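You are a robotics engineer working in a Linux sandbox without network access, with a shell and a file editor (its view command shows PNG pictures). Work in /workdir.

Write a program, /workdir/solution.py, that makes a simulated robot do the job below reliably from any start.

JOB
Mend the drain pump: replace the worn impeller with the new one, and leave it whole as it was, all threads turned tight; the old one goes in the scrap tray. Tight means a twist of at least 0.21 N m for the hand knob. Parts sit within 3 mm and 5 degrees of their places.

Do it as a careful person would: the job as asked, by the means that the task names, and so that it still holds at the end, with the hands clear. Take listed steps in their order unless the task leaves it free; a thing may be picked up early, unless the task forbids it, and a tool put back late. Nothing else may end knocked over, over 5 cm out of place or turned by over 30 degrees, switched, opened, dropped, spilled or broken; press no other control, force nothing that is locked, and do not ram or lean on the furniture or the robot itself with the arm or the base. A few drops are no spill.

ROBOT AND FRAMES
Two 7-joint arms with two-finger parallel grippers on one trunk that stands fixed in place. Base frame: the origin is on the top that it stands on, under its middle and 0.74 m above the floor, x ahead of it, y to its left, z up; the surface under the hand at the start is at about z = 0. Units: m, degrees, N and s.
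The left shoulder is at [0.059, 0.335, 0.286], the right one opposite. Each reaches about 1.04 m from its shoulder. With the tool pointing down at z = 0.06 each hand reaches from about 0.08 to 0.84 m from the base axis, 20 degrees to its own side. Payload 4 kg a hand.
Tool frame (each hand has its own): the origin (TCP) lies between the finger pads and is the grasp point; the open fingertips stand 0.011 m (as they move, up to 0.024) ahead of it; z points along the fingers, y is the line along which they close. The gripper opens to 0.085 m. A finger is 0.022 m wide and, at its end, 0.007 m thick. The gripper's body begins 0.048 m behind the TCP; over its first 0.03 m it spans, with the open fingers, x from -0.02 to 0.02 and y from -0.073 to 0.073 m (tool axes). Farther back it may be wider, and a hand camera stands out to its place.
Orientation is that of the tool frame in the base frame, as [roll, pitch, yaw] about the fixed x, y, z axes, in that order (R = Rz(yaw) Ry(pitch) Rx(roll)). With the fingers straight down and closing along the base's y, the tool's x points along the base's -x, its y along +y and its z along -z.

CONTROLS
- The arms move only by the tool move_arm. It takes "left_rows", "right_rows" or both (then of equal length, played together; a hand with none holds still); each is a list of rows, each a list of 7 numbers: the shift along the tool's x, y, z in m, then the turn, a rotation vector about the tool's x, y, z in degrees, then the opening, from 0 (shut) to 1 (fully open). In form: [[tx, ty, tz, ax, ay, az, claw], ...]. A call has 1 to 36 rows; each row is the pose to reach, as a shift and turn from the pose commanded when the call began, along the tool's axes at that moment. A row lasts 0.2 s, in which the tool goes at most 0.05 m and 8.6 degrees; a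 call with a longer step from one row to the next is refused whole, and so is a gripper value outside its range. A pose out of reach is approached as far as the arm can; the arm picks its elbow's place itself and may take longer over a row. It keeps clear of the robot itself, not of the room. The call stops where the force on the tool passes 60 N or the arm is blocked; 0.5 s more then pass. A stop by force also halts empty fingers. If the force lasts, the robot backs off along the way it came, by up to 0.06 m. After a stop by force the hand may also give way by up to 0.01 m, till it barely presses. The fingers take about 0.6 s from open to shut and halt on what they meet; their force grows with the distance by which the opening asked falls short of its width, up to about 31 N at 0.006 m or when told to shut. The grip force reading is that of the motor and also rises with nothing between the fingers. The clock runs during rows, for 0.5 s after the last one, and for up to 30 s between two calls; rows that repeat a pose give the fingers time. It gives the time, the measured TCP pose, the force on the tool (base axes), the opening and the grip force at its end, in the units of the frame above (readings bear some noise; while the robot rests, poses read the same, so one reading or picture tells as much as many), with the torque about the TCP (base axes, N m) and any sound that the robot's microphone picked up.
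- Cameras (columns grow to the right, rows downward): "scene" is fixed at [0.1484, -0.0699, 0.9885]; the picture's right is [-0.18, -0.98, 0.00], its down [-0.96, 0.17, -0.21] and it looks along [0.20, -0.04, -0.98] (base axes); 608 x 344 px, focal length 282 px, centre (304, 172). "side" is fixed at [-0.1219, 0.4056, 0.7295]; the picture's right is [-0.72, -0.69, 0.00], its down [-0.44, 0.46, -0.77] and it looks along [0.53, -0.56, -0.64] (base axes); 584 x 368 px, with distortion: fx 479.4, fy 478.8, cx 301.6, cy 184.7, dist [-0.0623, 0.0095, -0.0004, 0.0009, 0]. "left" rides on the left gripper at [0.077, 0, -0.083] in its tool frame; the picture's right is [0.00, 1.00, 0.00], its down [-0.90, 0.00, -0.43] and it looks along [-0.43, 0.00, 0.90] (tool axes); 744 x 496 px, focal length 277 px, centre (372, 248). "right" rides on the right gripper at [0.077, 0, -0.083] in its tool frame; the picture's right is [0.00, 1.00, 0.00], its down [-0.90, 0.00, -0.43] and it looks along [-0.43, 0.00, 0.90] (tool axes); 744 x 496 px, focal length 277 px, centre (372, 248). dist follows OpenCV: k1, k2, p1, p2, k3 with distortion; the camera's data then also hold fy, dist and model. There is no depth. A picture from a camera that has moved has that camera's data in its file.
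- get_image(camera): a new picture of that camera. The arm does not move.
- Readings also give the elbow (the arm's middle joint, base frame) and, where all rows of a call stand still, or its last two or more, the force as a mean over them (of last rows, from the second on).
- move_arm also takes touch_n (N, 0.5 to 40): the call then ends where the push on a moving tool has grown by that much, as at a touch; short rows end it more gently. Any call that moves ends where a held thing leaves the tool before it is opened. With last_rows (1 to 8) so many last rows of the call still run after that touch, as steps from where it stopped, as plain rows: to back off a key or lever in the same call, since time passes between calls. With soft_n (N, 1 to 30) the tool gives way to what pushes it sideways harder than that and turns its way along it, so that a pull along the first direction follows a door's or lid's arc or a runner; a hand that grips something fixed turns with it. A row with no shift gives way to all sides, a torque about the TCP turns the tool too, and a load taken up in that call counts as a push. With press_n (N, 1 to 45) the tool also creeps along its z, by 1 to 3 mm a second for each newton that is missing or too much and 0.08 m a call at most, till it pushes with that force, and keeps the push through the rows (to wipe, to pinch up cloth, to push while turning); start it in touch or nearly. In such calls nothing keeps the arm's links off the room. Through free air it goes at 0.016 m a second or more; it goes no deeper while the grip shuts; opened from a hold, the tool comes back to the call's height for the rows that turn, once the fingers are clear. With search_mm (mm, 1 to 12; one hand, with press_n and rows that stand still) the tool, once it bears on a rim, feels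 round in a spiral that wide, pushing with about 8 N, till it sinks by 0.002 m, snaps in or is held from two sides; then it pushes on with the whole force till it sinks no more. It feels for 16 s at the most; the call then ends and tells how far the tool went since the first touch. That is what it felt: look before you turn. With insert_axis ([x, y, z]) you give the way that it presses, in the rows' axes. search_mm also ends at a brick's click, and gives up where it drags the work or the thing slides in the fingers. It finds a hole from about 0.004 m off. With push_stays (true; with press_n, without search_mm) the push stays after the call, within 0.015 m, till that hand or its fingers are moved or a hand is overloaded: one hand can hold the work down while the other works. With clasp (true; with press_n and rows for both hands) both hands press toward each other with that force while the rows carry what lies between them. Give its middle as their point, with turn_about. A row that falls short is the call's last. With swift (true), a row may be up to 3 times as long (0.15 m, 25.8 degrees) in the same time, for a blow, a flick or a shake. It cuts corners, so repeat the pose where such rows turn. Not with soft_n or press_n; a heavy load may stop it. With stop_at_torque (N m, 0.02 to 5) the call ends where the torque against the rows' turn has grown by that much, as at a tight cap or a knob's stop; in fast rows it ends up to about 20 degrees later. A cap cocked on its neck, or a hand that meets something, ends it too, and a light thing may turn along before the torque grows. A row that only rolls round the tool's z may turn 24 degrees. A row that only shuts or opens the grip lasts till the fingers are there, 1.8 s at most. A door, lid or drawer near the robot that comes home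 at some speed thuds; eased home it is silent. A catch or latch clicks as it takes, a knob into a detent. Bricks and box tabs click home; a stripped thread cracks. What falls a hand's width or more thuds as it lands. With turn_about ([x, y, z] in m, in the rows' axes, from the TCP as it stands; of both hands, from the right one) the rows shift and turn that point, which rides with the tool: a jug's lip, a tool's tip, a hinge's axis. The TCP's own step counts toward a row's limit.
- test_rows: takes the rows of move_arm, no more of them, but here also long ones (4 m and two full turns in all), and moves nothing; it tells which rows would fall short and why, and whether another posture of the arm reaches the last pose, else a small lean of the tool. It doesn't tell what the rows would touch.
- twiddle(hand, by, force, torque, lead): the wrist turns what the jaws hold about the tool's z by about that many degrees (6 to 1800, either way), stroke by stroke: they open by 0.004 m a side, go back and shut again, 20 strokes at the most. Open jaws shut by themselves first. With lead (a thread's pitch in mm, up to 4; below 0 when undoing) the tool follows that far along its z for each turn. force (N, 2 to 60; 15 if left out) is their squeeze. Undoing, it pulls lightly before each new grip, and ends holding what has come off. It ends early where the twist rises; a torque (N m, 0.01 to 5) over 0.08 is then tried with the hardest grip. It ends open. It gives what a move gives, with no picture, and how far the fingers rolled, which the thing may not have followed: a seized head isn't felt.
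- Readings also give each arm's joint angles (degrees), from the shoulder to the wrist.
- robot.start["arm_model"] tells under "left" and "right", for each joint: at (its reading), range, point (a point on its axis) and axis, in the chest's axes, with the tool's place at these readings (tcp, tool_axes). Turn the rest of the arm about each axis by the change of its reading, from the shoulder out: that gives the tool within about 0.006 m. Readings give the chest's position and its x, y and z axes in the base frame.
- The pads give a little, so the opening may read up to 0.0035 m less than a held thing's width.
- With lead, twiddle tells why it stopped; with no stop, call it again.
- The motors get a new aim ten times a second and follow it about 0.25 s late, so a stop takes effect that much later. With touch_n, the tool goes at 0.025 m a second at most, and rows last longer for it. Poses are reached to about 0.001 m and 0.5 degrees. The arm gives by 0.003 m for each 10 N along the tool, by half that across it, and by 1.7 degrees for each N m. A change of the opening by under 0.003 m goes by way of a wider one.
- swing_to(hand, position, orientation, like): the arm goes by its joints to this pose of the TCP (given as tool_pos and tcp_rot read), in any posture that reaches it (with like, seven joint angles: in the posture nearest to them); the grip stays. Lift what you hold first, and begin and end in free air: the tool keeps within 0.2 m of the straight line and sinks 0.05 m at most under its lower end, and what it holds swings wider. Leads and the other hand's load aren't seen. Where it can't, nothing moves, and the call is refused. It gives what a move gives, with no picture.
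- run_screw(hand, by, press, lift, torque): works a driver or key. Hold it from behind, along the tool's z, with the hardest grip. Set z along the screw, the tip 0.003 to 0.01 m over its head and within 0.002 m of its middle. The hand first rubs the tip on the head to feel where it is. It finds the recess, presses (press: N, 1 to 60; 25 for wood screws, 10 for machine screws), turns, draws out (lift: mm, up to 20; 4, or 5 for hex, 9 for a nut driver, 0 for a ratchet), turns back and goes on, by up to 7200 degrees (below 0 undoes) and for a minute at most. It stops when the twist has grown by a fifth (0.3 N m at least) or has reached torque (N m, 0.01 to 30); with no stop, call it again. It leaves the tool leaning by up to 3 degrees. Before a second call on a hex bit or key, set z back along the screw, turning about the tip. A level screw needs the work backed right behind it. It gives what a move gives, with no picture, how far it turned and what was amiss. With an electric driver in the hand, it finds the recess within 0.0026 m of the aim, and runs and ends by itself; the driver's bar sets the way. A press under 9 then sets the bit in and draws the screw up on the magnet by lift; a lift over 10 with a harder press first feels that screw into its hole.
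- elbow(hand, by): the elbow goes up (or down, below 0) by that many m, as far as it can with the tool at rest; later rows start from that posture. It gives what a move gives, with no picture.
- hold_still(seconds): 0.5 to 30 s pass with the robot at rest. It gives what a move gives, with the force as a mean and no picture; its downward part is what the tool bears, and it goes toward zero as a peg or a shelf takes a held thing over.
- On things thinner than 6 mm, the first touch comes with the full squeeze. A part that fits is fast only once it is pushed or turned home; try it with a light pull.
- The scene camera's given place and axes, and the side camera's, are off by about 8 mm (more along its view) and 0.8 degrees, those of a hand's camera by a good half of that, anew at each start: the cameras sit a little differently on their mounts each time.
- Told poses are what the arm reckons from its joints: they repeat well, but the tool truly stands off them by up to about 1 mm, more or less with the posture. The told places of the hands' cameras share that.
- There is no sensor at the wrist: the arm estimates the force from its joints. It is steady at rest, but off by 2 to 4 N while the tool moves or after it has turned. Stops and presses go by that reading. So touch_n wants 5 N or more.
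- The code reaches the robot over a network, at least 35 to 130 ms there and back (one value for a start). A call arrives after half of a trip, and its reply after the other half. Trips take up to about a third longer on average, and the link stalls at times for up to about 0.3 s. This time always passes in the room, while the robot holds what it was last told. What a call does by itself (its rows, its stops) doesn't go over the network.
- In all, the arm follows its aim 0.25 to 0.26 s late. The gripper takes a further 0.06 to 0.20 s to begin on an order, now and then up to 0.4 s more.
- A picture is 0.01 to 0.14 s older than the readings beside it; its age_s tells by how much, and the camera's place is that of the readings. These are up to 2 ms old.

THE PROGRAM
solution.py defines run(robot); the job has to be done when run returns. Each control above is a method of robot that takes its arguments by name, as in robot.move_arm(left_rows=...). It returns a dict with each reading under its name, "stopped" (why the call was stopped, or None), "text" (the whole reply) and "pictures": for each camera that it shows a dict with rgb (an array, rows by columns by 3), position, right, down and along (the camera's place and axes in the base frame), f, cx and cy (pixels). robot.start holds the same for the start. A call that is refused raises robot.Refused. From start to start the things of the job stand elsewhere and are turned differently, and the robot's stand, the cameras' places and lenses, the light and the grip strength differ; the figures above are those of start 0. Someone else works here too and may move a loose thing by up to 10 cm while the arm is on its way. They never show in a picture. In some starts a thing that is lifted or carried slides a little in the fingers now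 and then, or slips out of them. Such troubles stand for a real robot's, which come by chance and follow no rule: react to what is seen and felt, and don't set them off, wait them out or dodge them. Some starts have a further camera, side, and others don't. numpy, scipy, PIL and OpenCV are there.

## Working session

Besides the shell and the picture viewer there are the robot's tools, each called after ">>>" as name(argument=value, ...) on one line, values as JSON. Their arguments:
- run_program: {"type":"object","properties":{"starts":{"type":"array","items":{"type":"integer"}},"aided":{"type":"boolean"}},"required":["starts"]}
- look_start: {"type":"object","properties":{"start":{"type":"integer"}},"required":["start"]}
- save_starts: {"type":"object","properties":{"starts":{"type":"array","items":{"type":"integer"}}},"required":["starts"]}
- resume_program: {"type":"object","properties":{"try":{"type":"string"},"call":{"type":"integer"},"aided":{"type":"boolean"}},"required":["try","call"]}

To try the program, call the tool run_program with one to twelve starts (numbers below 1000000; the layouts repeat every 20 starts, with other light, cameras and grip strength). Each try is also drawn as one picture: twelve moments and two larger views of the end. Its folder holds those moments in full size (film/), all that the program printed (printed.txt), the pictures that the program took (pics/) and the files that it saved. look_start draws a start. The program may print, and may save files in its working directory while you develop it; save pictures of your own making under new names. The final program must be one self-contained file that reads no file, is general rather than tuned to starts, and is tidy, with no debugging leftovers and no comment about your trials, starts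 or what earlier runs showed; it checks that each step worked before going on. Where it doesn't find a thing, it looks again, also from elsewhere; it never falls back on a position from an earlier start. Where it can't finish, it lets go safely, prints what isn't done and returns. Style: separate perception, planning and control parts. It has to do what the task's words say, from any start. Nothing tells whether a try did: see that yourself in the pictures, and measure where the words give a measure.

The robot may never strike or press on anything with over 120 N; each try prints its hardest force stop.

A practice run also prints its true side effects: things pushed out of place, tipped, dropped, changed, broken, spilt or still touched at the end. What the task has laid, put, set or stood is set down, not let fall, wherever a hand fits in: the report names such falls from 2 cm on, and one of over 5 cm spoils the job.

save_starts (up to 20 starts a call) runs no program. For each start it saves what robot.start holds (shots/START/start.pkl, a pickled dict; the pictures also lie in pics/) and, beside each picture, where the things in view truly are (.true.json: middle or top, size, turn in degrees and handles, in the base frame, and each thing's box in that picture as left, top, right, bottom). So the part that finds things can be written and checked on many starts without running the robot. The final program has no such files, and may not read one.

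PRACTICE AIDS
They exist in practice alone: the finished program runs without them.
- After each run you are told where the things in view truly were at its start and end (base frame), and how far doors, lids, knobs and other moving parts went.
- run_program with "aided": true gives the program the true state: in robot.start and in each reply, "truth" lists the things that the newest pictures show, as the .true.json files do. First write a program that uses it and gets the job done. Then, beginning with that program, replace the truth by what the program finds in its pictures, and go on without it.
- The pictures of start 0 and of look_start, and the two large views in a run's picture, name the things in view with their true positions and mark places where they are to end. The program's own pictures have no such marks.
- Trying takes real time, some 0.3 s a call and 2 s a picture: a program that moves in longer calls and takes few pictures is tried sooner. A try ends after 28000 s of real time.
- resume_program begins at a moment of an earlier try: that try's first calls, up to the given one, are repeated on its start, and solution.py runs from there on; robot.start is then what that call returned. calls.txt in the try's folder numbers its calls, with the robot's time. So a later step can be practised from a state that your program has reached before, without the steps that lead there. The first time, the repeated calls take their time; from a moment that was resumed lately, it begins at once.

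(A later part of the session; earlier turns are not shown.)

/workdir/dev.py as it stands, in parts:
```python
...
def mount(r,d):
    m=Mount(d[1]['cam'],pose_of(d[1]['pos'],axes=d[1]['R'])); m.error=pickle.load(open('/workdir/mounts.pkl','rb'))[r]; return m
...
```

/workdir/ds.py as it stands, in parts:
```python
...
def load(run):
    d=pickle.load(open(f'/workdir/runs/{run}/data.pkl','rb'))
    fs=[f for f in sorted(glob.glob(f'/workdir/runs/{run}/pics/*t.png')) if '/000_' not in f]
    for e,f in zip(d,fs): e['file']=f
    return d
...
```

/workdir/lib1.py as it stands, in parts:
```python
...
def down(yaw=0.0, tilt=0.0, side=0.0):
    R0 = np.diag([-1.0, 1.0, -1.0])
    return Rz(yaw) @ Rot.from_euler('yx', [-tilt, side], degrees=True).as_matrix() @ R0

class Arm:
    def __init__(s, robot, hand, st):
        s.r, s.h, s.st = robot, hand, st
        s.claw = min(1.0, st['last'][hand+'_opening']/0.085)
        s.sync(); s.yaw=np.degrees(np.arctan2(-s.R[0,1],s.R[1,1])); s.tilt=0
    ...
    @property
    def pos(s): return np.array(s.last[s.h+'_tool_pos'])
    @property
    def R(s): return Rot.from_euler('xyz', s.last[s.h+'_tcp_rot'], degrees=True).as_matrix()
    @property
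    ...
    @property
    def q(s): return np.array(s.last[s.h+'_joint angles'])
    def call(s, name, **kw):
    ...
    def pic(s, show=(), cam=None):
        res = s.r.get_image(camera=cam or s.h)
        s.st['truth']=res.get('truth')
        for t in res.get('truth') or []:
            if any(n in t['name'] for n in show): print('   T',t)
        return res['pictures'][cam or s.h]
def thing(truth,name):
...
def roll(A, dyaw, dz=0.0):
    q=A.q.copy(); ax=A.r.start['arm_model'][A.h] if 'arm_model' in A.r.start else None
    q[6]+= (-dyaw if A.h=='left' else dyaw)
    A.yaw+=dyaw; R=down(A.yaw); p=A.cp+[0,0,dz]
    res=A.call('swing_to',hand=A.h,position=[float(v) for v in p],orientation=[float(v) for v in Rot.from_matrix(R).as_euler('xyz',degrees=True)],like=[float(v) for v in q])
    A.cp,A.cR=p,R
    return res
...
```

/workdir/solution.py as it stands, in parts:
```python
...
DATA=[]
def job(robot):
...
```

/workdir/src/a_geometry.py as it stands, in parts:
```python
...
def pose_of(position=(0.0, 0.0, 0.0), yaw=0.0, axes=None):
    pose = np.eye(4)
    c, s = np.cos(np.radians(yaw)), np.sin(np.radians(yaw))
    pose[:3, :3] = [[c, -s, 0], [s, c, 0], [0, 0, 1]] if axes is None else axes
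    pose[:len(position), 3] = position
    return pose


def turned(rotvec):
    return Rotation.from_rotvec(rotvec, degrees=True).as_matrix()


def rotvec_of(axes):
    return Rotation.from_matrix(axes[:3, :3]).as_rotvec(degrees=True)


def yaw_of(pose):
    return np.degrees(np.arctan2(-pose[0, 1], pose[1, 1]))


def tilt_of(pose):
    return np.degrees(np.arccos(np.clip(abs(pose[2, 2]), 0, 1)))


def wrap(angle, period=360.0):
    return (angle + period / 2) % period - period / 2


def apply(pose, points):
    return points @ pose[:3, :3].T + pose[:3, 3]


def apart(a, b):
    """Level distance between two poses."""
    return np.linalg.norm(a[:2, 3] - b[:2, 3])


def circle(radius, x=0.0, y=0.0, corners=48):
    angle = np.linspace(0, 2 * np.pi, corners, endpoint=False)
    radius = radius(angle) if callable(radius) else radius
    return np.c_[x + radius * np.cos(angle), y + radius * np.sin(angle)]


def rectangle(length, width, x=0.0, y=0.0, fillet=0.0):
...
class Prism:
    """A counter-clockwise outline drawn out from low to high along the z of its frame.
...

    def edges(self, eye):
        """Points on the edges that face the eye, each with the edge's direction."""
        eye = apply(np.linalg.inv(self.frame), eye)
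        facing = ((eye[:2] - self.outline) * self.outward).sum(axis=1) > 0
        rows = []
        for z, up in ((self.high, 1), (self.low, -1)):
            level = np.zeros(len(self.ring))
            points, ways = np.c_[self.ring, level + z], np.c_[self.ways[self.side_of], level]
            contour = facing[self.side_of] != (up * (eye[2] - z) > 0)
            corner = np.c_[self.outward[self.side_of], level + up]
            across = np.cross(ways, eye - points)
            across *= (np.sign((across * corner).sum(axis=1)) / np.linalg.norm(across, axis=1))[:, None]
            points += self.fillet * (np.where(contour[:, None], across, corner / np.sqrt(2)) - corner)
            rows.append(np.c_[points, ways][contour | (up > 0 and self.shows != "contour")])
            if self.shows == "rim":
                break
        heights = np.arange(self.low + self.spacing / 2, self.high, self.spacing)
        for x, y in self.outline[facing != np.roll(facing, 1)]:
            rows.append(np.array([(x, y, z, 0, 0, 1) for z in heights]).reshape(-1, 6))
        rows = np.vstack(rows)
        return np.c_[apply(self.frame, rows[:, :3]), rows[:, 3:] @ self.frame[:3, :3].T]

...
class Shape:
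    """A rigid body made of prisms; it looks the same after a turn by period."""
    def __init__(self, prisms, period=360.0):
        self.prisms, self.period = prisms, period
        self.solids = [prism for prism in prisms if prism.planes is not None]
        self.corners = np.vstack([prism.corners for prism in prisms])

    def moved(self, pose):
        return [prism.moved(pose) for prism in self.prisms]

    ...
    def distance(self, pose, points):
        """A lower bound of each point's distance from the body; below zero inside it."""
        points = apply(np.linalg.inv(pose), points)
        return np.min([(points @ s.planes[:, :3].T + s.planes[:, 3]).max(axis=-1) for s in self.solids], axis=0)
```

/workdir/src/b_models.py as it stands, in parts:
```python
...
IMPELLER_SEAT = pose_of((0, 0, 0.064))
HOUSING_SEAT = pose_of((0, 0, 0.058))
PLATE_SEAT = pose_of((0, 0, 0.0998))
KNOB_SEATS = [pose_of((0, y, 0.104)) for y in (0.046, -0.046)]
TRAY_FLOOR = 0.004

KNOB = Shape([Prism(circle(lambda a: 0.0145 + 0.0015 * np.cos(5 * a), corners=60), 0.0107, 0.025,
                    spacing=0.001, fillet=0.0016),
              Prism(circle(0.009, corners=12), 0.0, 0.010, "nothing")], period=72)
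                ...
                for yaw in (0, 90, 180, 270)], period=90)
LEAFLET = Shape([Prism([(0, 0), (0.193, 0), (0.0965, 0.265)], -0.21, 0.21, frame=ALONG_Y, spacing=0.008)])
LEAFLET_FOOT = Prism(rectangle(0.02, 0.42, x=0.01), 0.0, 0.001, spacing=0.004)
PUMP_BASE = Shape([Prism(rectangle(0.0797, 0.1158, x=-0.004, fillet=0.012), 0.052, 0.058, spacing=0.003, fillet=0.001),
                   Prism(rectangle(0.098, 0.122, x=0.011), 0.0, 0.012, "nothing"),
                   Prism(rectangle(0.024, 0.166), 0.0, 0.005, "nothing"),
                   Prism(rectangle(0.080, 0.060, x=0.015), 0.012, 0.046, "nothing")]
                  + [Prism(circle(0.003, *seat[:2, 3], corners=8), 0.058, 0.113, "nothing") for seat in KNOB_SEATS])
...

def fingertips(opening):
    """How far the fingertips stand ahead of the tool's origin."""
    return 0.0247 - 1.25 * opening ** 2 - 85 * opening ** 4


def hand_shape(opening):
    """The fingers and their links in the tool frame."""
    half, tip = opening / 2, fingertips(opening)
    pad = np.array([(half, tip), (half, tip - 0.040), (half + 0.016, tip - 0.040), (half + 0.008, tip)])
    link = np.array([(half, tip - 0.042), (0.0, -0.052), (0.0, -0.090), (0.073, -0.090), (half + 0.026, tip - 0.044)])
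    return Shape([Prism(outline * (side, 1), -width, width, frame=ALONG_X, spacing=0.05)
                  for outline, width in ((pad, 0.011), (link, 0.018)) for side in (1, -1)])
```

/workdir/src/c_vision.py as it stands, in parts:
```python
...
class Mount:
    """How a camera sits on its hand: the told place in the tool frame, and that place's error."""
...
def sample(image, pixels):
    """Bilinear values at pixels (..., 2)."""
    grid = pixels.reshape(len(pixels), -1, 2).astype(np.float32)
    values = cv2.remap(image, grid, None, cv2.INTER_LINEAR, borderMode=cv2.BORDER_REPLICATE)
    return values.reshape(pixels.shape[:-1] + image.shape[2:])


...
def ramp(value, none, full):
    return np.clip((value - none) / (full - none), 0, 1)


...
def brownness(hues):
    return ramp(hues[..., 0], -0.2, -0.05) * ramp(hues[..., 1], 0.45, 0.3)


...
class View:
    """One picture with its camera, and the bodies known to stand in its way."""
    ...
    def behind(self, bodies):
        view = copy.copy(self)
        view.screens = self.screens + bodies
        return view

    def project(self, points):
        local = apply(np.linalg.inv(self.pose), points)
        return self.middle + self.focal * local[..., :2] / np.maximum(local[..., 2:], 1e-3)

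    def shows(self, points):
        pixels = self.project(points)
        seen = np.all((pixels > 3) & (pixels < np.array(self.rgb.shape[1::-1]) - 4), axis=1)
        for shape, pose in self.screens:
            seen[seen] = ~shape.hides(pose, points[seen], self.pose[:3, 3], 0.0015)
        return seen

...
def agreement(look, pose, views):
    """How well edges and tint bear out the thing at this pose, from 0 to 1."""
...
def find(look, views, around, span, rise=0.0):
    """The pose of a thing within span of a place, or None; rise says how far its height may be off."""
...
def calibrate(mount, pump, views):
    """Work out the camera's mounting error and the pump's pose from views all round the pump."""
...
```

View /workdir/v/m1.png

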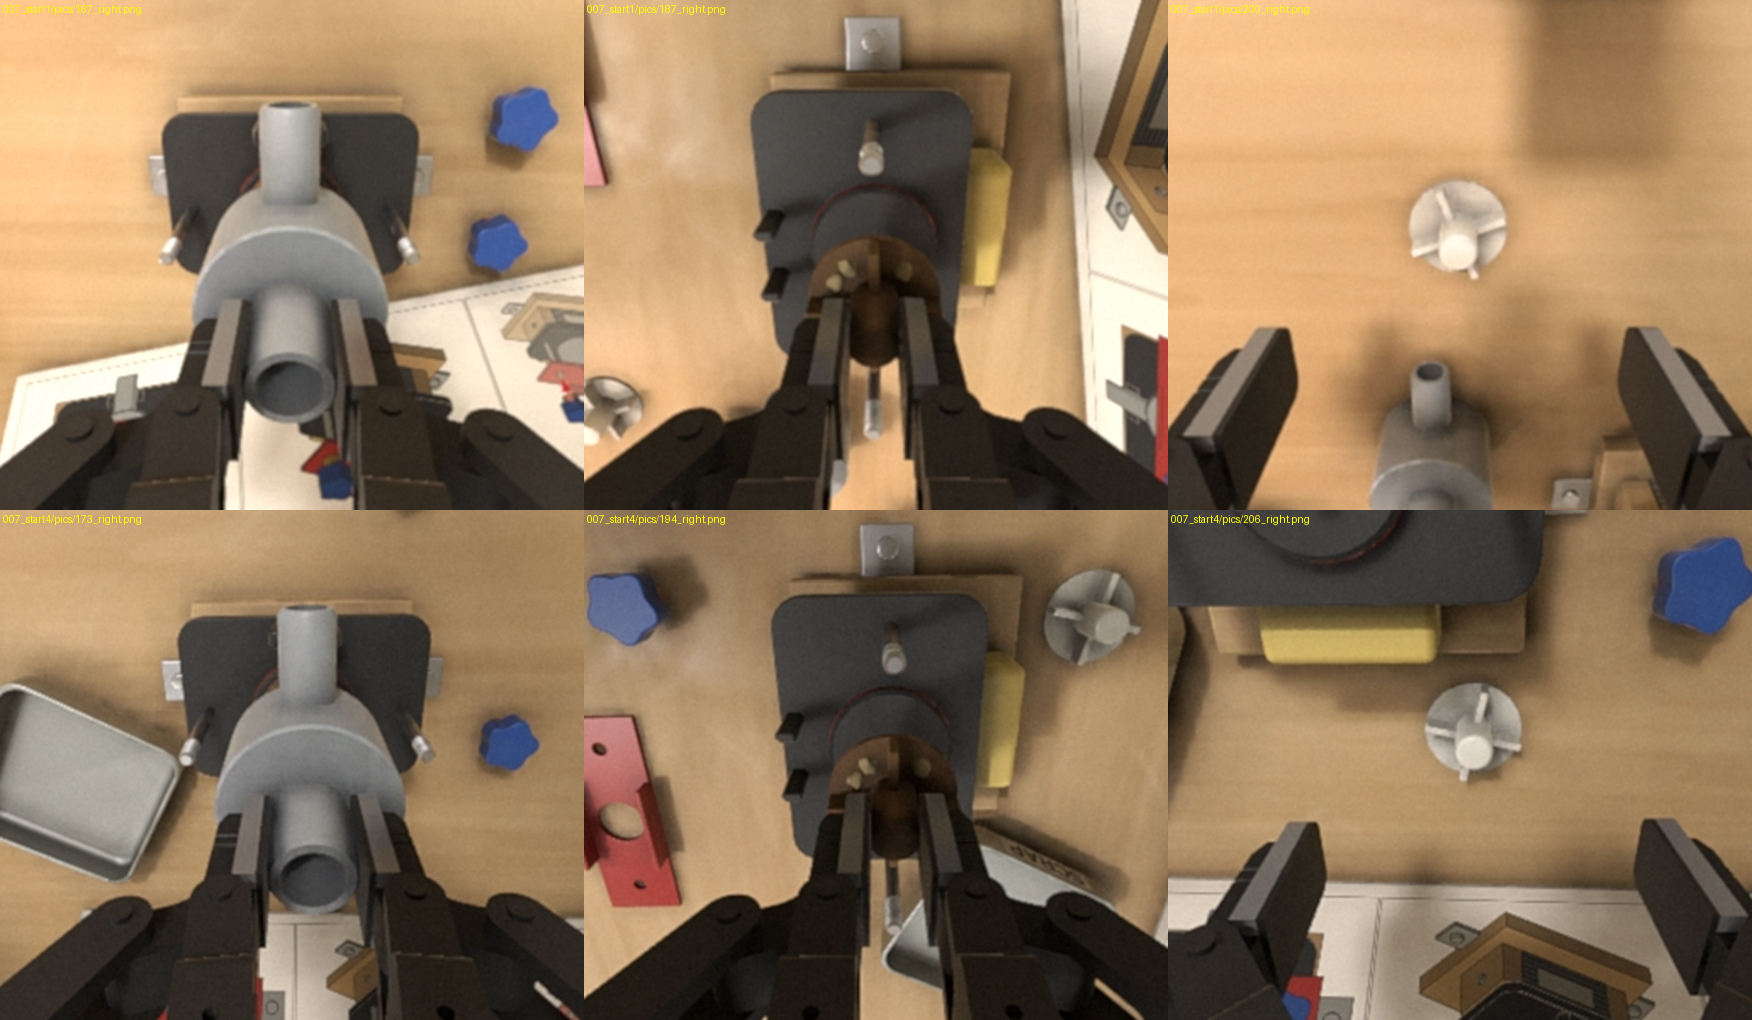

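```bash
cd /workdir && python - <<'EOF'
s=open('src/a_geometry.py').read()
s=s.replace('''def yaw_of(pose):''','''def hand_down(position, yaw, lean=0.0):
    """The tool with its fingers down; at yaw 0 its camera is on the robot's side."""
    return pose_of(position, yaw) @ pose_of(axes=turned((0, 180 - lean, 0)))


def raised(pose, by):
    return pose_of((0, 0, by)) @ pose


def at_height(pose, height):
    return raised(pose, height - pose[2, 3])


def yaw_of(pose):''')
s=s.replace('''    def edges(self, eye):
        """Points on the edges that face''','''    def skin(self):
        """Points spread over the prism's sides."""
        heights = np.linspace(self.low, self.high, int((self.high - self.low) / self.spacing) + 2)
        return apply(self.frame, np.array([(x, y, z) for z in heights for x, y in [*self.ring, *self.outline]]))

    def edges(self, eye):
        """Points on the edges that face''')
s=s.replace('''        self.corners = np.vstack([prism.corners for prism in prisms])
''','''        corners = np.vstack([prism.corners for prism in prisms])
        self.footprint = ConvexHull(corners[:, :2]).equations
        self.radius = np.linalg.norm(corners[:, :2], axis=1).max()
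''')
s=s.rstrip('\n')+'''

    def level_distance(self, pose, points):
        """The same, as seen from above."""
        points = apply(np.linalg.inv(pose), points)
        return (points[:, :2] @ self.footprint[:, :2].T + self.footprint[:, 2]).max(axis=1)


'''
open('src/a_geometry.py','w').write(s)
s=open('src/b_models.py').read()
s=s.replace('TRAY_FLOOR = 0.004\n','TRAY_FLOOR = 0.004\nTHREAD_PITCH = 0.001\nTHREAD_LENGTH = 0.006\n').replace('spacing=0.05)','spacing=0.008)')
s=s.replace('''

def fingertips(''','''COLUMN = Shape([Prism(circle(0.06, corners=12), 0.0, 0.35, "nothing")])
WRIST = Shape([Prism(rectangle(0.075, 0.05, x=0.0675), -0.115, -0.070, spacing=0.012),
               Prism(circle(0.05, corners=12), -0.26, -0.090, spacing=0.025)])


def fingertips(''')
s=s.rstrip('\n')+'''


@dataclass
class Grip:
    """How a part is held from above."""
    height: float   # of the tool's origin over the part's foot
    width: float    # what the opening reads with the part held
    opening: float  # of the fingers on their way to the part and away from it
    yaws: range     # of the tool against the part
    draw: float     # how far the part must rise to be clear of its seat
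    spin: float     # how far it may turn between the pads


KNOB_GRIP = Grip(0.0325, 0.030, 0.039, range(-180, 180, 36), 0.015, 2)
PLATE_GRIP = Grip(0.026, 0.044, 0.058, range(-90, 180, 180), 0.040, 0.5)
HOUSING_GRIP = Grip(0.070, 0.024, 0.040, range(-180, 180, 30), 0.045, 10)
IMPELLER_GRIP = Grip(0.040, 0.015, 0.030, range(-180, 180, 30), 0.028, 10)


'''
open('src/b_models.py','w').write(s)
EOF
cat > src/d_scene.py <<'EOF'
TABLE_MIDDLE, TABLE_SPAN = pose_of((0.35, 0.0)), 0.42


class Thing:
    """Something on the table; a part of the pump also has a grip and a seat in the pump's frame."""

    def __init__(self, name, grip=None, seat=None):
        self.name, self.look, self.grip, self.seat = name, LOOKS[name], grip, seat
        self.pose = None
        self.seated = False

    def nearest_twin(self, pose, other):
        """Of the poses in which the thing looks the same as in pose, the one turned least from other."""
        turn = yaw_of(other) - yaw_of(pose)
        return pose @ pose_of(yaw=turn - wrap(turn, self.look.shape.period))


class Scene:
    """Where everything was last seen."""

    def __init__(self, columns):
        self.columns = [(COLUMN, pose_of(column)) for column in columns]
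        self.pump = None
        self.leaflet, self.tray = Thing("leaflet"), Thing("scrap tray")
        self.new = Thing("new impeller", IMPELLER_GRIP, IMPELLER_SEAT)
        self.worn = Thing("worn impeller", IMPELLER_GRIP, IMPELLER_SEAT)
        self.housing = Thing("pump housing", HOUSING_GRIP, HOUSING_SEAT)
        self.plate = Thing("clamp plate", PLATE_GRIP, PLATE_SEAT)
        self.knobs = [Thing("hand knob", KNOB_GRIP, seat) for seat in KNOB_SEATS]
        self.things = [self.leaflet, self.tray, self.new, self.worn, self.housing, self.plate, *self.knobs]

    def place_pump(self, pose):
        self.pump = pose
        for part in (self.worn, self.housing, self.plate, *self.knobs):
            part.pose, part.seated = self.seat(part), True

    def seat(self, part):
        return self.pump @ part.seat

    def bodies(self, but=None):
        """Shape and pose of all that stands on the table."""
        known = [(thing.look.shape, thing.pose) for thing in self.things if thing is not but and thing.pose is not None]
        return self.columns + [(PUMP_BASE, self.pump)] + known

    def views_of(self, thing, views):
        return [view.behind(self.bodies(but=thing)) for view in views]

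    def sight(self, thing, views):
        """Look for a thing where it was, in its seat and then all over the table; tell if it was found."""
        views = self.views_of(thing, views)
        places = []
        if thing.pose is not None:
            places += [(thing.pose, 0.012), (at_height(thing.pose, 0), 0.13)]
        if thing.seat is not None:
            places.append((self.seat(thing), 0.006))
        for around, span in places + [(TABLE_MIDDLE, TABLE_SPAN)]:
            pose = find(thing.look, views, around, span, rise=0.005 if around[2, 3] > 0.01 else 0.0)
            if pose is not None:
                self.note(thing, pose)
                return True
        return False

    def note(self, thing, pose):
        thing.pose, thing.seated = pose, False
        if thing.seat is not None:
            seat = self.seat(thing)
            play = THREAD_LENGTH if thing in self.knobs else 0.0
            if apart(pose, seat) < 0.003 and -0.0045 < pose[2, 3] - seat[2, 3] < 0.0045 + play:
                thing.pose, thing.seated = pose_of(seat[:3, 3], yaw_of(pose)), True

    def still_there(self, part, view):
        pose = fit(part.look, part.pose, self.views_of(part, [view]), (0.003, 0.003, 0, 0, 0, 4))
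        return pose is not None and apart(pose, part.pose) < 0.003

    def in_fingers(self, part, expected, view):
        """The pose of a held part, which may have slid down or spun; None if it isn't seen there."""
        doubt = (0.0005, 0.0005, 0.004, 0, 0, part.grip.spin)
        return fit(part.look, expected, self.views_of(part, [view]), doubt)

    def sits_true(self, part):
        turn = wrap(yaw_of(part.pose) - yaw_of(self.seat(part)), part.look.shape.period)
        return part.seated and (part in self.knobs or abs(turn) < 4)

    def in_tray(self, part):
        x, y, z = (np.linalg.inv(self.tray.pose) @ part.pose)[:3, 3]
        return max(abs(x), abs(y)) < 0.035 and z < 0.01

    def bare(self, points, views):
        """Whether each point looks like plain table top in most of the pictures that show it."""
        votes = [view.shows(points) * (brownness(sample(view.hues, view.project(points))) - 0.5) for view in views]
        return np.sum(votes, axis=0) > 0


EOF
cat > src/e_planning.py <<'EOF'
# ======================================================================================
# Planning
# ======================================================================================

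CARRY_HEIGHT = 0.20
LOOKOUTS = [hand_down((0.30, y, 0.33), yaw) for y, yaw in ((-0.12, 0), (0.12, 0), (0.15, 180), (-0.15, 180))]
PARKING = (0.36, 0.50, 0.42)
WRIST_RANGE = 165
STROKE = 288


class Setback(Exception):
    """A step didn't work out."""


def rounds_of(pump):
    """Tool poses from which the camera sees the pump from four sides and from straight above."""
    sides = [hand_down((0, 0, 0.175), yaw) for yaw in (0, -90, -180, -270)]
    return [at_height(pump, 0) @ pose for pose in [hand_down((0.035, 0, 0.175), 0, -25)] + sides]


class Planner:
    """Chooses grasps and places that the arm reaches and where the hand has room."""

    def __init__(self, scene, arm):
        self.scene, self.arm = scene, arm

    def choose(self, options, opening, part):
        """Of (tool pose, cost) pairs, the pose that is cheapest once room and turning are counted in."""
        hand = np.vstack([prism.skin() for prism in hand_shape(opening).prisms + WRIST.prisms])
        ranked = []
        for tool, cost in options:
            points = apply(tool, hand)
            room = min(shape.distance(pose, points).min() for shape, pose in self.scene.bodies(but=part))
            if room > -0.002 and points[:, 2].min() > 0 and abs(self.arm.twist(tool)) < WRIST_RANGE:
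                ranked.append((cost + 3000 * max(0, 0.015 - room) + abs(self.arm.turn_to(tool)) / 30, tool))
        ranked.sort(key=lambda entry: entry[0])
        return next((tool for _, tool in ranked if self.arm.reaches(tool)), None)

    def grasp(self, part):
        """The tool's pose for taking a part; it leans only where no upright grasp will do."""
        grip, pads = part.grip, 0.018
        for lean in (0, 10, 20, 30):
            options = [(part.pose @ hand_down((0, 0, grip.height - pads), yaw, way) @ pose_of((0, 0, -pads)),
                        abs(wrap(yaw, part.look.shape.period)) * grip.spin / 30)
                       for yaw in grip.yaws for way in {lean, -lean}]
            tool = self.choose(options, grip.opening, part)
            if tool is not None:
                return tool
        raise Setback(f"the hand can't get at the {part.name}")

    def stud_grasp(self, knob, twist):
        """The tool's pose on the flats of a knob on its stud, with the wrist near this twist."""
        position = raised(self.scene.seat(knob), THREAD_LENGTH + knob.grip.height)[:3, 3]
        yaw = yaw_of(self.arm.upright(position, twist))
        return hand_down(position, yaw + wrap(yaw_of(knob.pose) - yaw, knob.grip.yaws.step))

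    def delivery(self, part, held, place, turns):
        """The tool's pose that has the held part at a place, turned by any of these angles."""
        options = [(place @ pose_of(yaw=turn) @ np.linalg.inv(held), 0) for turn in turns]
        return self.choose(options, part.grip.opening, part)

    def into_seat(self, part, held):
        tool = self.delivery(part, held, self.scene.seat(part), np.arange(0, 360, part.look.shape.period))
        if tool is None:
            raise Setback(f"the {part.name} can't be fitted with this grasp")
        return tool

    def into_tray(self, part, held):
        tool = self.delivery(part, held, at_height(self.scene.tray.pose, TRAY_FLOOR), range(0, 360, 30))
        if tool is None:
            raise Setback("the hand can't get at the scrap tray")
        return tool

    def onto_table(self, part, held, views):
        """The tool's pose that has the held part on a free spot near the pump, well within reach."""
        radius = part.look.shape.radius
        spots = np.array(list(itertools.product(np.arange(0.14, 0.6, 0.01), np.arange(-0.4, 0.4, 0.01), [0.0])))
        gap = np.min([shape.level_distance(pose, spots) for shape, pose in self.scene.bodies(but=part)], axis=0) - radius
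        crowd = np.min([shape.level_distance(pose, spots) for shape, pose in self.scene.columns], axis=0)
        reach = np.linalg.norm(spots[:, :2] - self.arm.shoulder, axis=1)
        bare = np.mean([self.scene.bare(spots + (x, y, 0), views) for x, y in circle(radius, corners=8)], axis=0)
        cost = (np.linalg.norm(spots - self.scene.pump[:3, 3], axis=1) + 0.3 * ramp(gap, 0.045, 0.01)
                + 0.3 * ramp(crowd, 0.2, 0.08) + 0.5 * ramp(abs(reach - 0.47), 0.14, 0.24) + 0.5 * (1 - bare))
        for spot in spots[gap > 0.01][np.argsort(cost[gap > 0.01])[:60:3]]:
            tool = self.delivery(part, held, pose_of(spot, yaw_of(self.scene.pump)), range(0, 360, 45))
            if tool is not None:
                return tool
        raise Setback(f"there is no free spot for the {part.name}")


EOF
cat > src/f_control.py <<'EOF'
# ======================================================================================
# Control
# ======================================================================================

WIDE_OPEN = 0.085
MOST_ROWS = 36


class Arm:
    """One arm.  Rows count from the pose last commanded, which is kept as aim."""

    def __init__(self, robot, hand):
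        self.robot, self.hand, self.reply = robot, hand, robot.start
        model = robot.start["arm_model"][hand]
        self.shoulder = np.array(model["point"][0][:2])
        self.wrist_sense = -np.sign(np.dot(model["axis"][6], model["tool_axes"][2]))
        self.aim, self.claw = self.tool, min(self.opening, WIDE_OPEN)
        self.mount = Mount(robot.start["pictures"][hand], self.tool)

    @property
    def tool(self):
        axes = Rotation.from_euler("xyz", self.reply[self.hand + "_tcp_rot"], degrees=True).as_matrix()
        return pose_of(self.reply[self.hand + "_tool_pos"], axes=axes)

    @property
    def opening(self):
        return self.reply[self.hand + "_opening"]

    @property
    def wrist(self):
        return self.wrist_sense * self.reply[self.hand + "_joint angles"][6]

    def upright(self, position, twist):
        """The tool pointing down, with the wrist turned this far from its middle."""
        x, y = np.subtract(position[:2], self.shoulder)
        return hand_down(position, np.degrees(np.arctan2(y, x)) + 180 + twist)

    def twist(self, tool):
        return wrap(yaw_of(tool) - yaw_of(self.upright(tool[:3, 3], 0)))

    def turn_to(self, goal):
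        """The turn about the vertical that leads to goal without winding the wrist past its stop."""
        roughly = self.twist(goal) - self.wrist
        return roughly + wrap(yaw_of(goal) - yaw_of(self.aim) - roughly)

    def rows(self, poses, opening):
        steps = [np.linalg.inv(self.aim) @ pose for pose in poses]
        rows = [np.r_[step[:3, 3], rotvec_of(step), opening / WIDE_OPEN].round(7).tolist() for step in steps]
        return {self.hand + "_rows": rows}

    def route(self, goal):
        """The legs of the way to goal: up, across and down, unless it lies straight above or below."""
        turn = self.turn_to(goal)
        if apart(self.aim, goal) < 0.012 and abs(turn) < 20:
            return [line(self.aim, goal, turn)]
        height = max(CARRY_HEIGHT, self.aim[2, 3], goal[2, 3])
        up, over = at_height(self.aim, height), at_height(goal, height)
        return [line(self.aim, up), line(up, over, turn), line(over, goal)]

    def reaches(self, goal):
        poses = [pose for leg in self.route(goal) for pose in leg[::-5][::-1]]
        return self.robot.test_rows(**self.rows(poses, self.claw))["text"].startswith("every row is in reach")

    def play(self, poses, opening=None, **options):
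        """Run through the poses; tell whether the last one was reached without a stop."""
        self.claw = self.claw if opening is None else opening
        for first in range(0, len(poses), MOST_ROWS):
            part = poses[first:first + MOST_ROWS]
            self.reply = self.robot.move_arm(**self.rows(part, self.claw), **options)
            self.aim = self.tool if self.reply["stopped"] else part[-1]
            if self.reply["stopped"]:
                return False
        return True

    def follow(self, poses, opening=None):
        if not self.play(poses, opening):
            raise Setback(f"the arm was stopped: {self.reply['stopped']}")

    def travel(self, goal, opening=None):
        """Go to a pose through free air and come to rest there."""
        *legs, last = self.route(goal)
        for leg, claw in zip(legs, (None, opening)):
            self.follow(leg, claw)
        self.follow(last + [goal, goal], opening)
        for _ in range(2):
            if self.is_at(goal, 0.0009, 0.5):
                return
            self.aim = self.tool
            self.follow(line(self.aim, goal) + [goal, goal])
        if not self.is_at(goal, 0.003, 1.5):
            raise Setback("the arm fell short of its aim")

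    def is_at(self, goal, shift, turn):
        miss = np.linalg.inv(goal) @ self.tool
        return np.linalg.norm(miss[:3, 3]) < shift and np.linalg.norm(rotvec_of(miss)) < turn

    def grip(self, opening):
        self.follow([self.aim], opening)

    def feel(self, height, force, step):
        """Go straight up or down to a height; tell whether nothing was met on the way."""
        goal = at_height(self.aim, height)
        free = self.play(line(self.aim, goal, step=step), touch_n=force)
        self.aim = goal if free else at_height(goal, self.tool[2, 3])
        return free

    def gives(self, by):
        """Pull or push a little, up or down; tell whether the tool came along."""
        before = self.tool[2, 3]
        self.follow([raised(self.aim, by)] * 2)
        if (self.tool[2, 3] - before) / by > 0.5:
            return True
        self.follow([at_height(self.aim, before)])
        return False

    def land(self, lowest):
        """Sink until something bears what the hand holds; tell whether that happened above lowest."""
        while not self.feel(lowest, 6, 0.002):
            if not self.gives(-0.002):
                return True
        return not self.gives(-0.002)

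    def wiggle_in(self):
        """Press down and feel round for the way in."""
        self.play([self.aim] * 5, press_n=10, search_mm=3)
        self.aim = self.tool

    def roll(self, turn):
        """Turn the upright hand counter-clockwise, as seen from above."""
        angles = np.linspace(0, turn, int(np.ceil(abs(turn) / 12)) + 1)[1:]
        self.follow([self.aim @ pose_of(yaw=-angle) for angle in angles])

    def twist_tight(self, turn, torque):
        """Turn a knob clockwise; give the angle at which the torque was reached, or None."""
        self.reply = self.robot.twiddle(hand=self.hand, by=turn, force=30, torque=torque, lead=THREAD_PITCH * 1000)
        self.aim, self.claw = self.tool, self.opening
        if "rose to the torque" not in self.reply["text"]:
            return None
        return float(re.search(r"fingers rolled: (-?[\d.]+)", self.reply["text"]).group(1))

    def view(self):
        self.reply = self.robot.get_image(camera=self.hand)
        return View(self.reply["pictures"][self.hand], self.tool, self.mount, [(hand_shape(self.opening), self.tool)])


def line(start, goal, turn=None, step=0.04):
    """Poses, one for each row, straight from start to goal; turn is the part about the vertical."""
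    turn = wrap(yaw_of(goal) - yaw_of(start)) if turn is None else turn
    shift = goal[:3, 3] - start[:3, 3]
    lean = rotvec_of((pose_of(yaw=turn) @ start)[:3, :3].T @ goal[:3, :3])
    count = int(max(np.linalg.norm(shift) / step, np.hypot(turn, np.linalg.norm(lean)) / 8)) + 1
    return [pose_of(start[:3, 3] + share * shift, share * turn) @ pose_of(axes=start[:3, :3] @ turned(share * lean))
            for share in np.arange(1, count + 1) / count]


EOF
cat > src/g_job.py <<'EOF'
# ======================================================================================
# The job
# ======================================================================================

HOVER = 0.045
TIGHT_TORQUE = 0.4
ATTEMPTS = 5


class Repair:
    """The steps of the job.  Each one checks its outcome and can be taken up again after a setback."""

    def __init__(self, robot):
        self.arm, self.idle = Arm(robot, "right"), Arm(robot, "left")
        self.scene = Scene([self.arm.shoulder, self.idle.shoulder, (0, 0)])
        self.planner = Planner(self.scene, self.arm)
        self.table_views = []
        self.load, self.held = None, None
        self.wound = {}

    def steps(self):
        scene = self.scene
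        yield "find the pump", self.find_pump
        yield "find the scrap tray and the new impeller", self.find_others
        for number, knob in enumerate(scene.knobs, 1):
            yield f"take off hand knob {number}", partial(self.take_off_knob, knob)
        for part in (scene.plate, scene.housing):
            yield f"take off the {part.name}", partial(self.take_off, part)
        yield "put the worn impeller in the scrap tray", self.scrap
        for part in (scene.new, scene.housing, scene.plate):
            yield f"fit the {part.name}", partial(self.fit, part)
        for number, knob in enumerate(scene.knobs, 1):
            yield f"start hand knob {number} on its stud", partial(self.start_thread, knob)
            yield f"run hand knob {number} down", partial(self.run_down, knob)
        yield "turn both hand knobs tight", self.tighten
        yield "check the finished work", self.inspect

    # Looking

    def find_pump(self):
        self.idle.travel(self.idle.upright(PARKING, self.idle.wrist))
        for lookout in LOOKOUTS:
            overview = self.view_from(lookout)
            pump = find(LOOKS["pump"], [overview], TABLE_MIDDLE, TABLE_SPAN, rise=0.02)
            if pump is not None:
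                views = [self.view_from(tool) for tool in rounds_of(pump)]
                pump = calibrate(self.arm.mount, at_height(pump, 0), views)
            if pump is not None:
                self.scene.place_pump(pump)
                self.table_views = self.scene.views_of(None, [overview] + views)
                return
        raise Setback("the pump is nowhere to be seen")

    def find_others(self):
        self.scene.sight(self.scene.leaflet, self.table_views)
        for thing in (self.scene.tray, self.scene.new):
            if not self.scene.sight(thing, self.table_views):
                self.search(thing)

    def view_from(self, tool):
        self.arm.travel(tool, None if self.load else WIDE_OPEN)
        return self.arm.view()

    def search(self, thing):
        for tool in [at_height(self.arm.aim, max(CARRY_HEIGHT, self.arm.aim[2, 3]))] + LOOKOUTS:
            if self.scene.sight(thing, [self.view_from(tool)]):
                return
        raise Setback(f"the {thing.name} is nowhere to be seen")

    def look_at(self, thing):
        """Bring the thing's pose up to date; tell whether it was seen from here, where it was expected."""
        expected = thing.pose
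        if self.scene.sight(thing, [self.arm.view()]):
            return apart(thing.pose, expected) < 0.003
        self.search(thing)
        return False

    def hover(self, thing, plan, opening=None):
        """Bring the hand over a thing, following it until it stays put; give the pose planned for it."""
        for _ in range(6):
            self.arm.travel(raised(plan(), HOVER), opening)
            if self.look_at(thing):
                return plan()
        raise Setback(f"the {thing.name} doesn't stay put")

    # Taking and putting

    def reach(self, part, grasp):
        """Lower the open fingers round a part."""
        self.arm.travel(raised(grasp, 0.03), part.grip.opening)
        if not self.arm.feel(grasp[2, 3], 10, 0.005):
            raise Setback(f"the fingers met something on the way to the {part.name}")
        if not part.seated and not self.scene.still_there(part, self.arm.view()):
            raise Setback(f"the {part.name} has moved")

    def holds(self, part):
        return self.arm.claw == 0 and abs(self.arm.opening - part.grip.width) < 0.003

    def shut_on(self, part):
        self.arm.grip(0)
        if not self.holds(part):
            raise Setback(f"the fingers missed the {part.name}")

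    def lift(self, part, held):
        self.load, self.held = part, held
        if not self.arm.feel(self.arm.aim[2, 3] + part.grip.draw, 15, 0.004):
            raise Setback(f"the {part.name} didn't come up freely")

    def take(self, part):
        grasp = self.hover(part, partial(self.planner.grasp, part), part.grip.opening)
        self.reach(part, grasp)
        self.shut_on(part)
        self.lift(part, np.linalg.inv(grasp) @ part.pose)

    def take_upright(self, part):
        """Take a part with the hand upright; one that is awkward to reach is first brought nearer."""
        self.take(part)
        if tilt_of(self.arm.aim) > 2:
            self.put_aside()
            self.take(part)

    def check_load(self):
        """See how the load sits in the fingers now; tell whether the picture showed it."""
        view = self.arm.view()
        if not self.holds(self.load):
            raise Setback(f"the {self.load.name} has slipped out of the fingers")
        pose = self.scene.in_fingers(self.load, view.tool @ self.held, view)
        if pose is not None:
            self.held = np.linalg.inv(view.tool) @ pose
        return pose is not None

    def lower(self, tool, clearance):
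        """Lower the load until it is borne, aiming at the place that it has with the tool at this pose.

        Gives how far above that place it came to rest.
        """
        place = tool @ self.held
        self.arm.travel(raised(tool, clearance + 0.012))
        self.check_load()
        tool = place @ np.linalg.inv(self.held)
        self.arm.travel(raised(tool, clearance))
        if not self.arm.land(tool[2, 3] - 0.006):
            raise Setback(f"nothing bears the {self.load.name}")
        self.check_load()
        return (self.arm.tool @ self.held)[2, 3] - place[2, 3]

    def release(self, height):
        """Let go of the load, which stands at this height, back off and see where it is."""
        part, self.load = self.load, None
        pose = self.arm.tool @ self.held
        self.scene.note(part, pose_of((*pose[:2, 3], height), yaw_of(pose)))
        self.arm.grip(part.grip.opening)
        self.arm.travel(raised(self.arm.aim, HOVER))
        self.look_at(part)

    def put_aside(self):
        if self.lower(self.planner.onto_table(self.load, self.held, self.table_views), 0.025) > 0.0035:
            raise Setback(f"the {self.load.name} came down on something")
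        self.release(0.0)

    # Opening the pump

    def take_off_knob(self, knob):
        if knob.seated:
            grasp = self.hover(knob, partial(self.planner.stud_grasp, knob, -STROKE / 2), knob.grip.opening)
        if knob.seated:
            self.reach(knob, grasp)
            self.unscrew(knob)
            self.lift(knob, np.linalg.inv(grasp) @ raised(knob.pose, THREAD_LENGTH))
            self.put_aside()

    def unscrew(self, knob):
        for _ in range(12):
            self.shut_on(knob)
            self.arm.roll(STROKE)
            if self.arm.gives(0.003):
                return
            self.arm.grip(knob.grip.opening)
            self.arm.roll(-STROKE)
        raise Setback("the hand knob doesn't come off")

    def take_off(self, part):
        if part.seated:
            self.take(part)
            self.put_aside()

    def scrap(self):
        worn, tray = self.scene.worn, self.scene.tray
        if not self.scene.in_tray(worn):
            self.take(worn)
            if self.lower(self.hover(tray, partial(self.planner.into_tray, worn, self.held)), 0.028) > 0.005:
                raise Setback("the worn impeller came down on something")
            if not self.look_at(tray):
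                raise Setback("the scrap tray has moved")
            self.release(TRAY_FLOOR)
        if not self.scene.in_tray(worn):
            raise Setback("the worn impeller isn't in the scrap tray")

    # Closing it

    def fit(self, part):
        self.take_upright(part)
        seat = self.scene.seat(part)[2, 3]
        if self.lower(self.planner.into_seat(part, self.held), part.grip.draw) > 0.003:
            self.arm.wiggle_in()
            self.check_load()
            if (self.arm.tool @ self.held)[2, 3] > seat + 0.004:
                raise Setback(f"the {part.name} doesn't go into its seat")
        self.release(seat)
        if not self.scene.sits_true(part):
            raise Setback(f"the {part.name} doesn't sit true")

    def start_thread(self, knob):
        self.take_upright(knob)
        stud = raised(self.scene.seat(knob), THREAD_LENGTH + knob.grip.height)
        if abs(self.lower(self.arm.upright(stud[:3, 3], STROKE / 2), knob.grip.draw)) > 0.0045:
            raise Setback("the hand knob missed its stud")
        self.arm.follow([raised(self.arm.aim, -0.0015)])
        self.arm.roll(-STROKE)
        self.arm.follow([at_height(self.arm.aim, self.arm.tool[2, 3])])
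        if self.arm.gives(0.003):
            raise Setback("the thread didn't catch")
        self.wound[knob] = STROKE
        self.release((self.arm.tool @ self.held)[2, 3])

    def run_down(self, knob):
        """Turn a knob on by the length of its thread, so that both meet the plate together."""
        whole = 360 * THREAD_LENGTH / THREAD_PITCH
        self.reach_for_knob(knob, STROKE / 2)
        while self.wound[knob] < whole:
            turn = min(STROKE, whole - self.wound[knob])
            self.shut_on(knob)
            self.wound[knob] += turn
            self.arm.roll(-turn)
            self.arm.grip(knob.grip.opening)
            if self.wound[knob] < whole:
                self.arm.roll(turn)

    def reach_for_knob(self, knob, twist):
        grasp = self.hover(knob, partial(self.planner.stud_grasp, knob, twist), knob.grip.opening)
        if not knob.seated:
            raise Setback("the hand knob isn't on its stud")
        self.reach(knob, grasp)

    def tighten(self):
        """Tighten the knobs by turns until each, one after the other, takes the torque almost at once."""
        firm = 0
        for knob in self.scene.knobs * 10:
            self.reach_for_knob(knob, 60)
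            rolled = self.arm.twist_tight(90, TIGHT_TORQUE)
            firm = firm + 1 if rolled is not None and rolled < 30 else 0
            if firm == len(self.scene.knobs):
                return
        raise Setback("the hand knobs don't come tight")

    def inspect(self):
        scene = self.scene
        views = [self.view_from(tool) for tool in rounds_of(scene.pump)[1:3]]
        for part in (scene.housing, scene.plate, *scene.knobs):
            if not (scene.sight(part, views) and scene.sits_true(part)):
                raise Setback(f"the {part.name} isn't seen in its place")

    # After a setback, and at the end

    def recover(self):
        """Get the hand empty and clear, and find again what it has lost."""
        part = self.load
        if part and self.holds(part) and self.arm.feel(max(CARRY_HEIGHT, self.arm.aim[2, 3]), 20, 0.005):
            view = self.arm.view()
            for thing in self.scene.things:
                if thing is not part and not thing.seated:
                    self.scene.sight(thing, [view])
            self.put_aside()
            return
        self.let_go()
        if part:
            self.scene.note(part, pose_of(self.arm.aim[:2, 3]))
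            self.search(part)

    def let_go(self):
        self.load = None
        if self.arm.claw == 0:
            self.arm.grip(min(WIDE_OPEN, self.arm.opening + 0.009))
        self.arm.travel(at_height(self.arm.aim, max(CARRY_HEIGHT, self.arm.aim[2, 3])))


def persist(robot, step, recover):
    """Try a step until it works; tell whether it did."""
    for attempt in range(ATTEMPTS):
        try:
            if attempt:
                recover()
            step()
            return True
        except (Setback, robot.Refused) as setback:
            print(f"Setback: {setback}")
    return False


def run(robot):
    repair = Repair(robot)
    steps = list(repair.steps())
    while steps and persist(robot, steps[0][1], repair.recover):
        steps.pop(0)
    if steps and repair.load:
        persist(robot, repair.recover, lambda: None)
    persist(robot, lambda: repair.view_from(LOOKOUTS[0]), repair.let_go)
    print("Not done: " + "; ".join(name for name, _ in steps) if steps else "The pump is mended.")
EOF
cat > devtail.py <<'EOF'


# ---- development logging (not part of the final program)
import builtins, pickle, time, traceback
_run = run
def run(robot):
    log = open('log.txt', 'w'); DATA = []; S = {'truth': None, 't': 0}
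    def say(*a): builtins.print('%6.1f' % S['t'], *a, file=log, flush=True)
    def both(*a): say(*a); builtins.print('%6.1f' % S['t'], *a)
    globals()['print'] = both
    def P(p): return 'None' if p is None else '(%.1f %.1f %.1f y%.1f t%.0f)' % (*(p[:3, 3] * 1000), yaw_of(p), tilt_of(p))
    def truth(name, near):
        T = [t for t in S['truth'] or [] if t['name'] == name]
        if not T or near is None: return ''
        t = min(T, key=lambda t: np.linalg.norm(np.array(t['centre'][:2]) - near[:2, 3]))
        p = pose_of((*t['centre'][:2], t['foot_top_z'][0]), t['yaw'] + (0 if 'knob' in name else 90))
        p = p @ pose_of((0.0138, 0)) if 'housing' in name else p @ pose_of((-0.0965, 0)) if name == 'leaflet' else p
        return 'err(%.1f %.1f %.1f y%.0f) tilt %s' % (*((near - p)[:3, 3] * 1000), wrap(yaw_of(near) - yaw_of(p), LOOKS[name].shape.period), t['tilt'])
    class Proxy:
        Refused = robot.Refused; start = robot.start
        def __getattr__(s, name):
            def call(**kw):
                r = getattr(robot, name)(**kw)
                if name == 'test_rows':
                    if not r['text'].startswith('every'): say('   unreachable', r['text'][:150])
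                    return r
                S['t'] = r['t']
                if name == 'get_image':
                    S['truth'] = r.get('truth')
                    DATA.append(dict(tag='/'.join(f.name for f in traceback.extract_stack()[-6:-2]), t=r['t'], cam={k: v for k, v in r['pictures']['right'].items() if k != 'rgb'}, pos=np.array(r['right_tool_pos']), R=Rotation.from_euler('xyz', r['right_tcp_rot'], degrees=True).as_matrix(), op=r['right_opening'], truth=S['truth'], hand='right'))
                    return r
                who = [f.name for f in traceback.extract_stack()[:-1] if f.name not in ('play', 'follow', 'wrapped')][-1]
                say('     ', who, len(kw.get('right_rows', [])), np.round(np.array(r['right_tool_pos']) * 1000, 1), r['right_tcp_rot'], 'F', r['right_force'], 'op', r['right_opening'], 'q7', r['right_joint angles'][6], *[x[:110] for x in r['text'].split('\n') if not x.startswith(('left', 'right', 'chest', 't:'))])
                return r
            return call
    def hook(cls, name, after):
        f = getattr(cls, name)
        def wrapped(self, *a, **k):
            t = time.process_time(); r = f(self, *a, **k); say('  ', name, *after(self, r, *a), 'pic', len(DATA) - 1, '%.1fs' % (time.process_time() - t)); return r
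        setattr(cls, name, wrapped)
    hook(Scene, 'sight', lambda s, r, th, v: (th.name, r, P(th.pose), 'seated' * th.seated, truth(th.name, th.pose), 'a%.2f' % agreement(th.look, th.pose, s.views_of(th, v)) if r else ''))
    hook(Scene, 'note', lambda s, r, th, p: (th.name, P(p), truth(th.name, p)))
    hook(Scene, 'in_fingers', lambda s, r, th, e, v: (th.name, P(e), P(r), truth(th.name, e if r is None else r), 'a%.2f' % agreement(th.look, r, s.views_of(th, [v])) if r is not None else ''))
    hook(Scene, 'still_there', lambda s, r, th, v: (th.name, r, truth(th.name, th.pose), 'a%.2f' % agreement(th.look, th.pose, s.views_of(th, [v]))))
    hook(Scene, 'place_pump', lambda s, r, p: (P(p),))
    hook(Planner, 'choose', lambda s, r, *a: (P(r),))
    hook(Repair, 'lower', lambda s, r, *a: ('%.1f' % (r * 1000),))
    hook(Repair, 'find_pump', lambda s, r: (S.update(error=s.arm.mount.error, told=s.arm.mount.told, pump=s.scene.pump), s.arm.mount.error))
    steps = Repair.steps
    def noisy(self):
        for name, f in steps(self):
            yield name, (lambda name=name, f=f: (say('==', name), f()))
    Repair.steps = noisy
    try: _run(Proxy())
    except Exception: both(traceback.format_exc())
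    finally: pickle.dump(DATA, open('data.pkl', 'wb')); S.pop('truth'); pickle.dump(S, open('state.pkl', 'wb')); log.close()
EOF
cat > build.sh <<'EOF'
#!/bin/bash
cd /workdir
if [ "$1" = final ]; then cat src/[a-z]_*.py > solution.py; else cat src/[a-z]_*.py $2 devtail.py > solution.py; fi
python -c "import solution" && wc -l solution.py
EOF
chmod +x build.sh; ./build.sh; python - <<'EOF'
import solution as s, numpy as np
from lib1 import down
print(np.abs(s.hand_down((0,0,0),30,-25)[:3,:3]-down(30,-25)).max())
EOF
```

```text
1259 solution.py
2.220446049250313e-16
```

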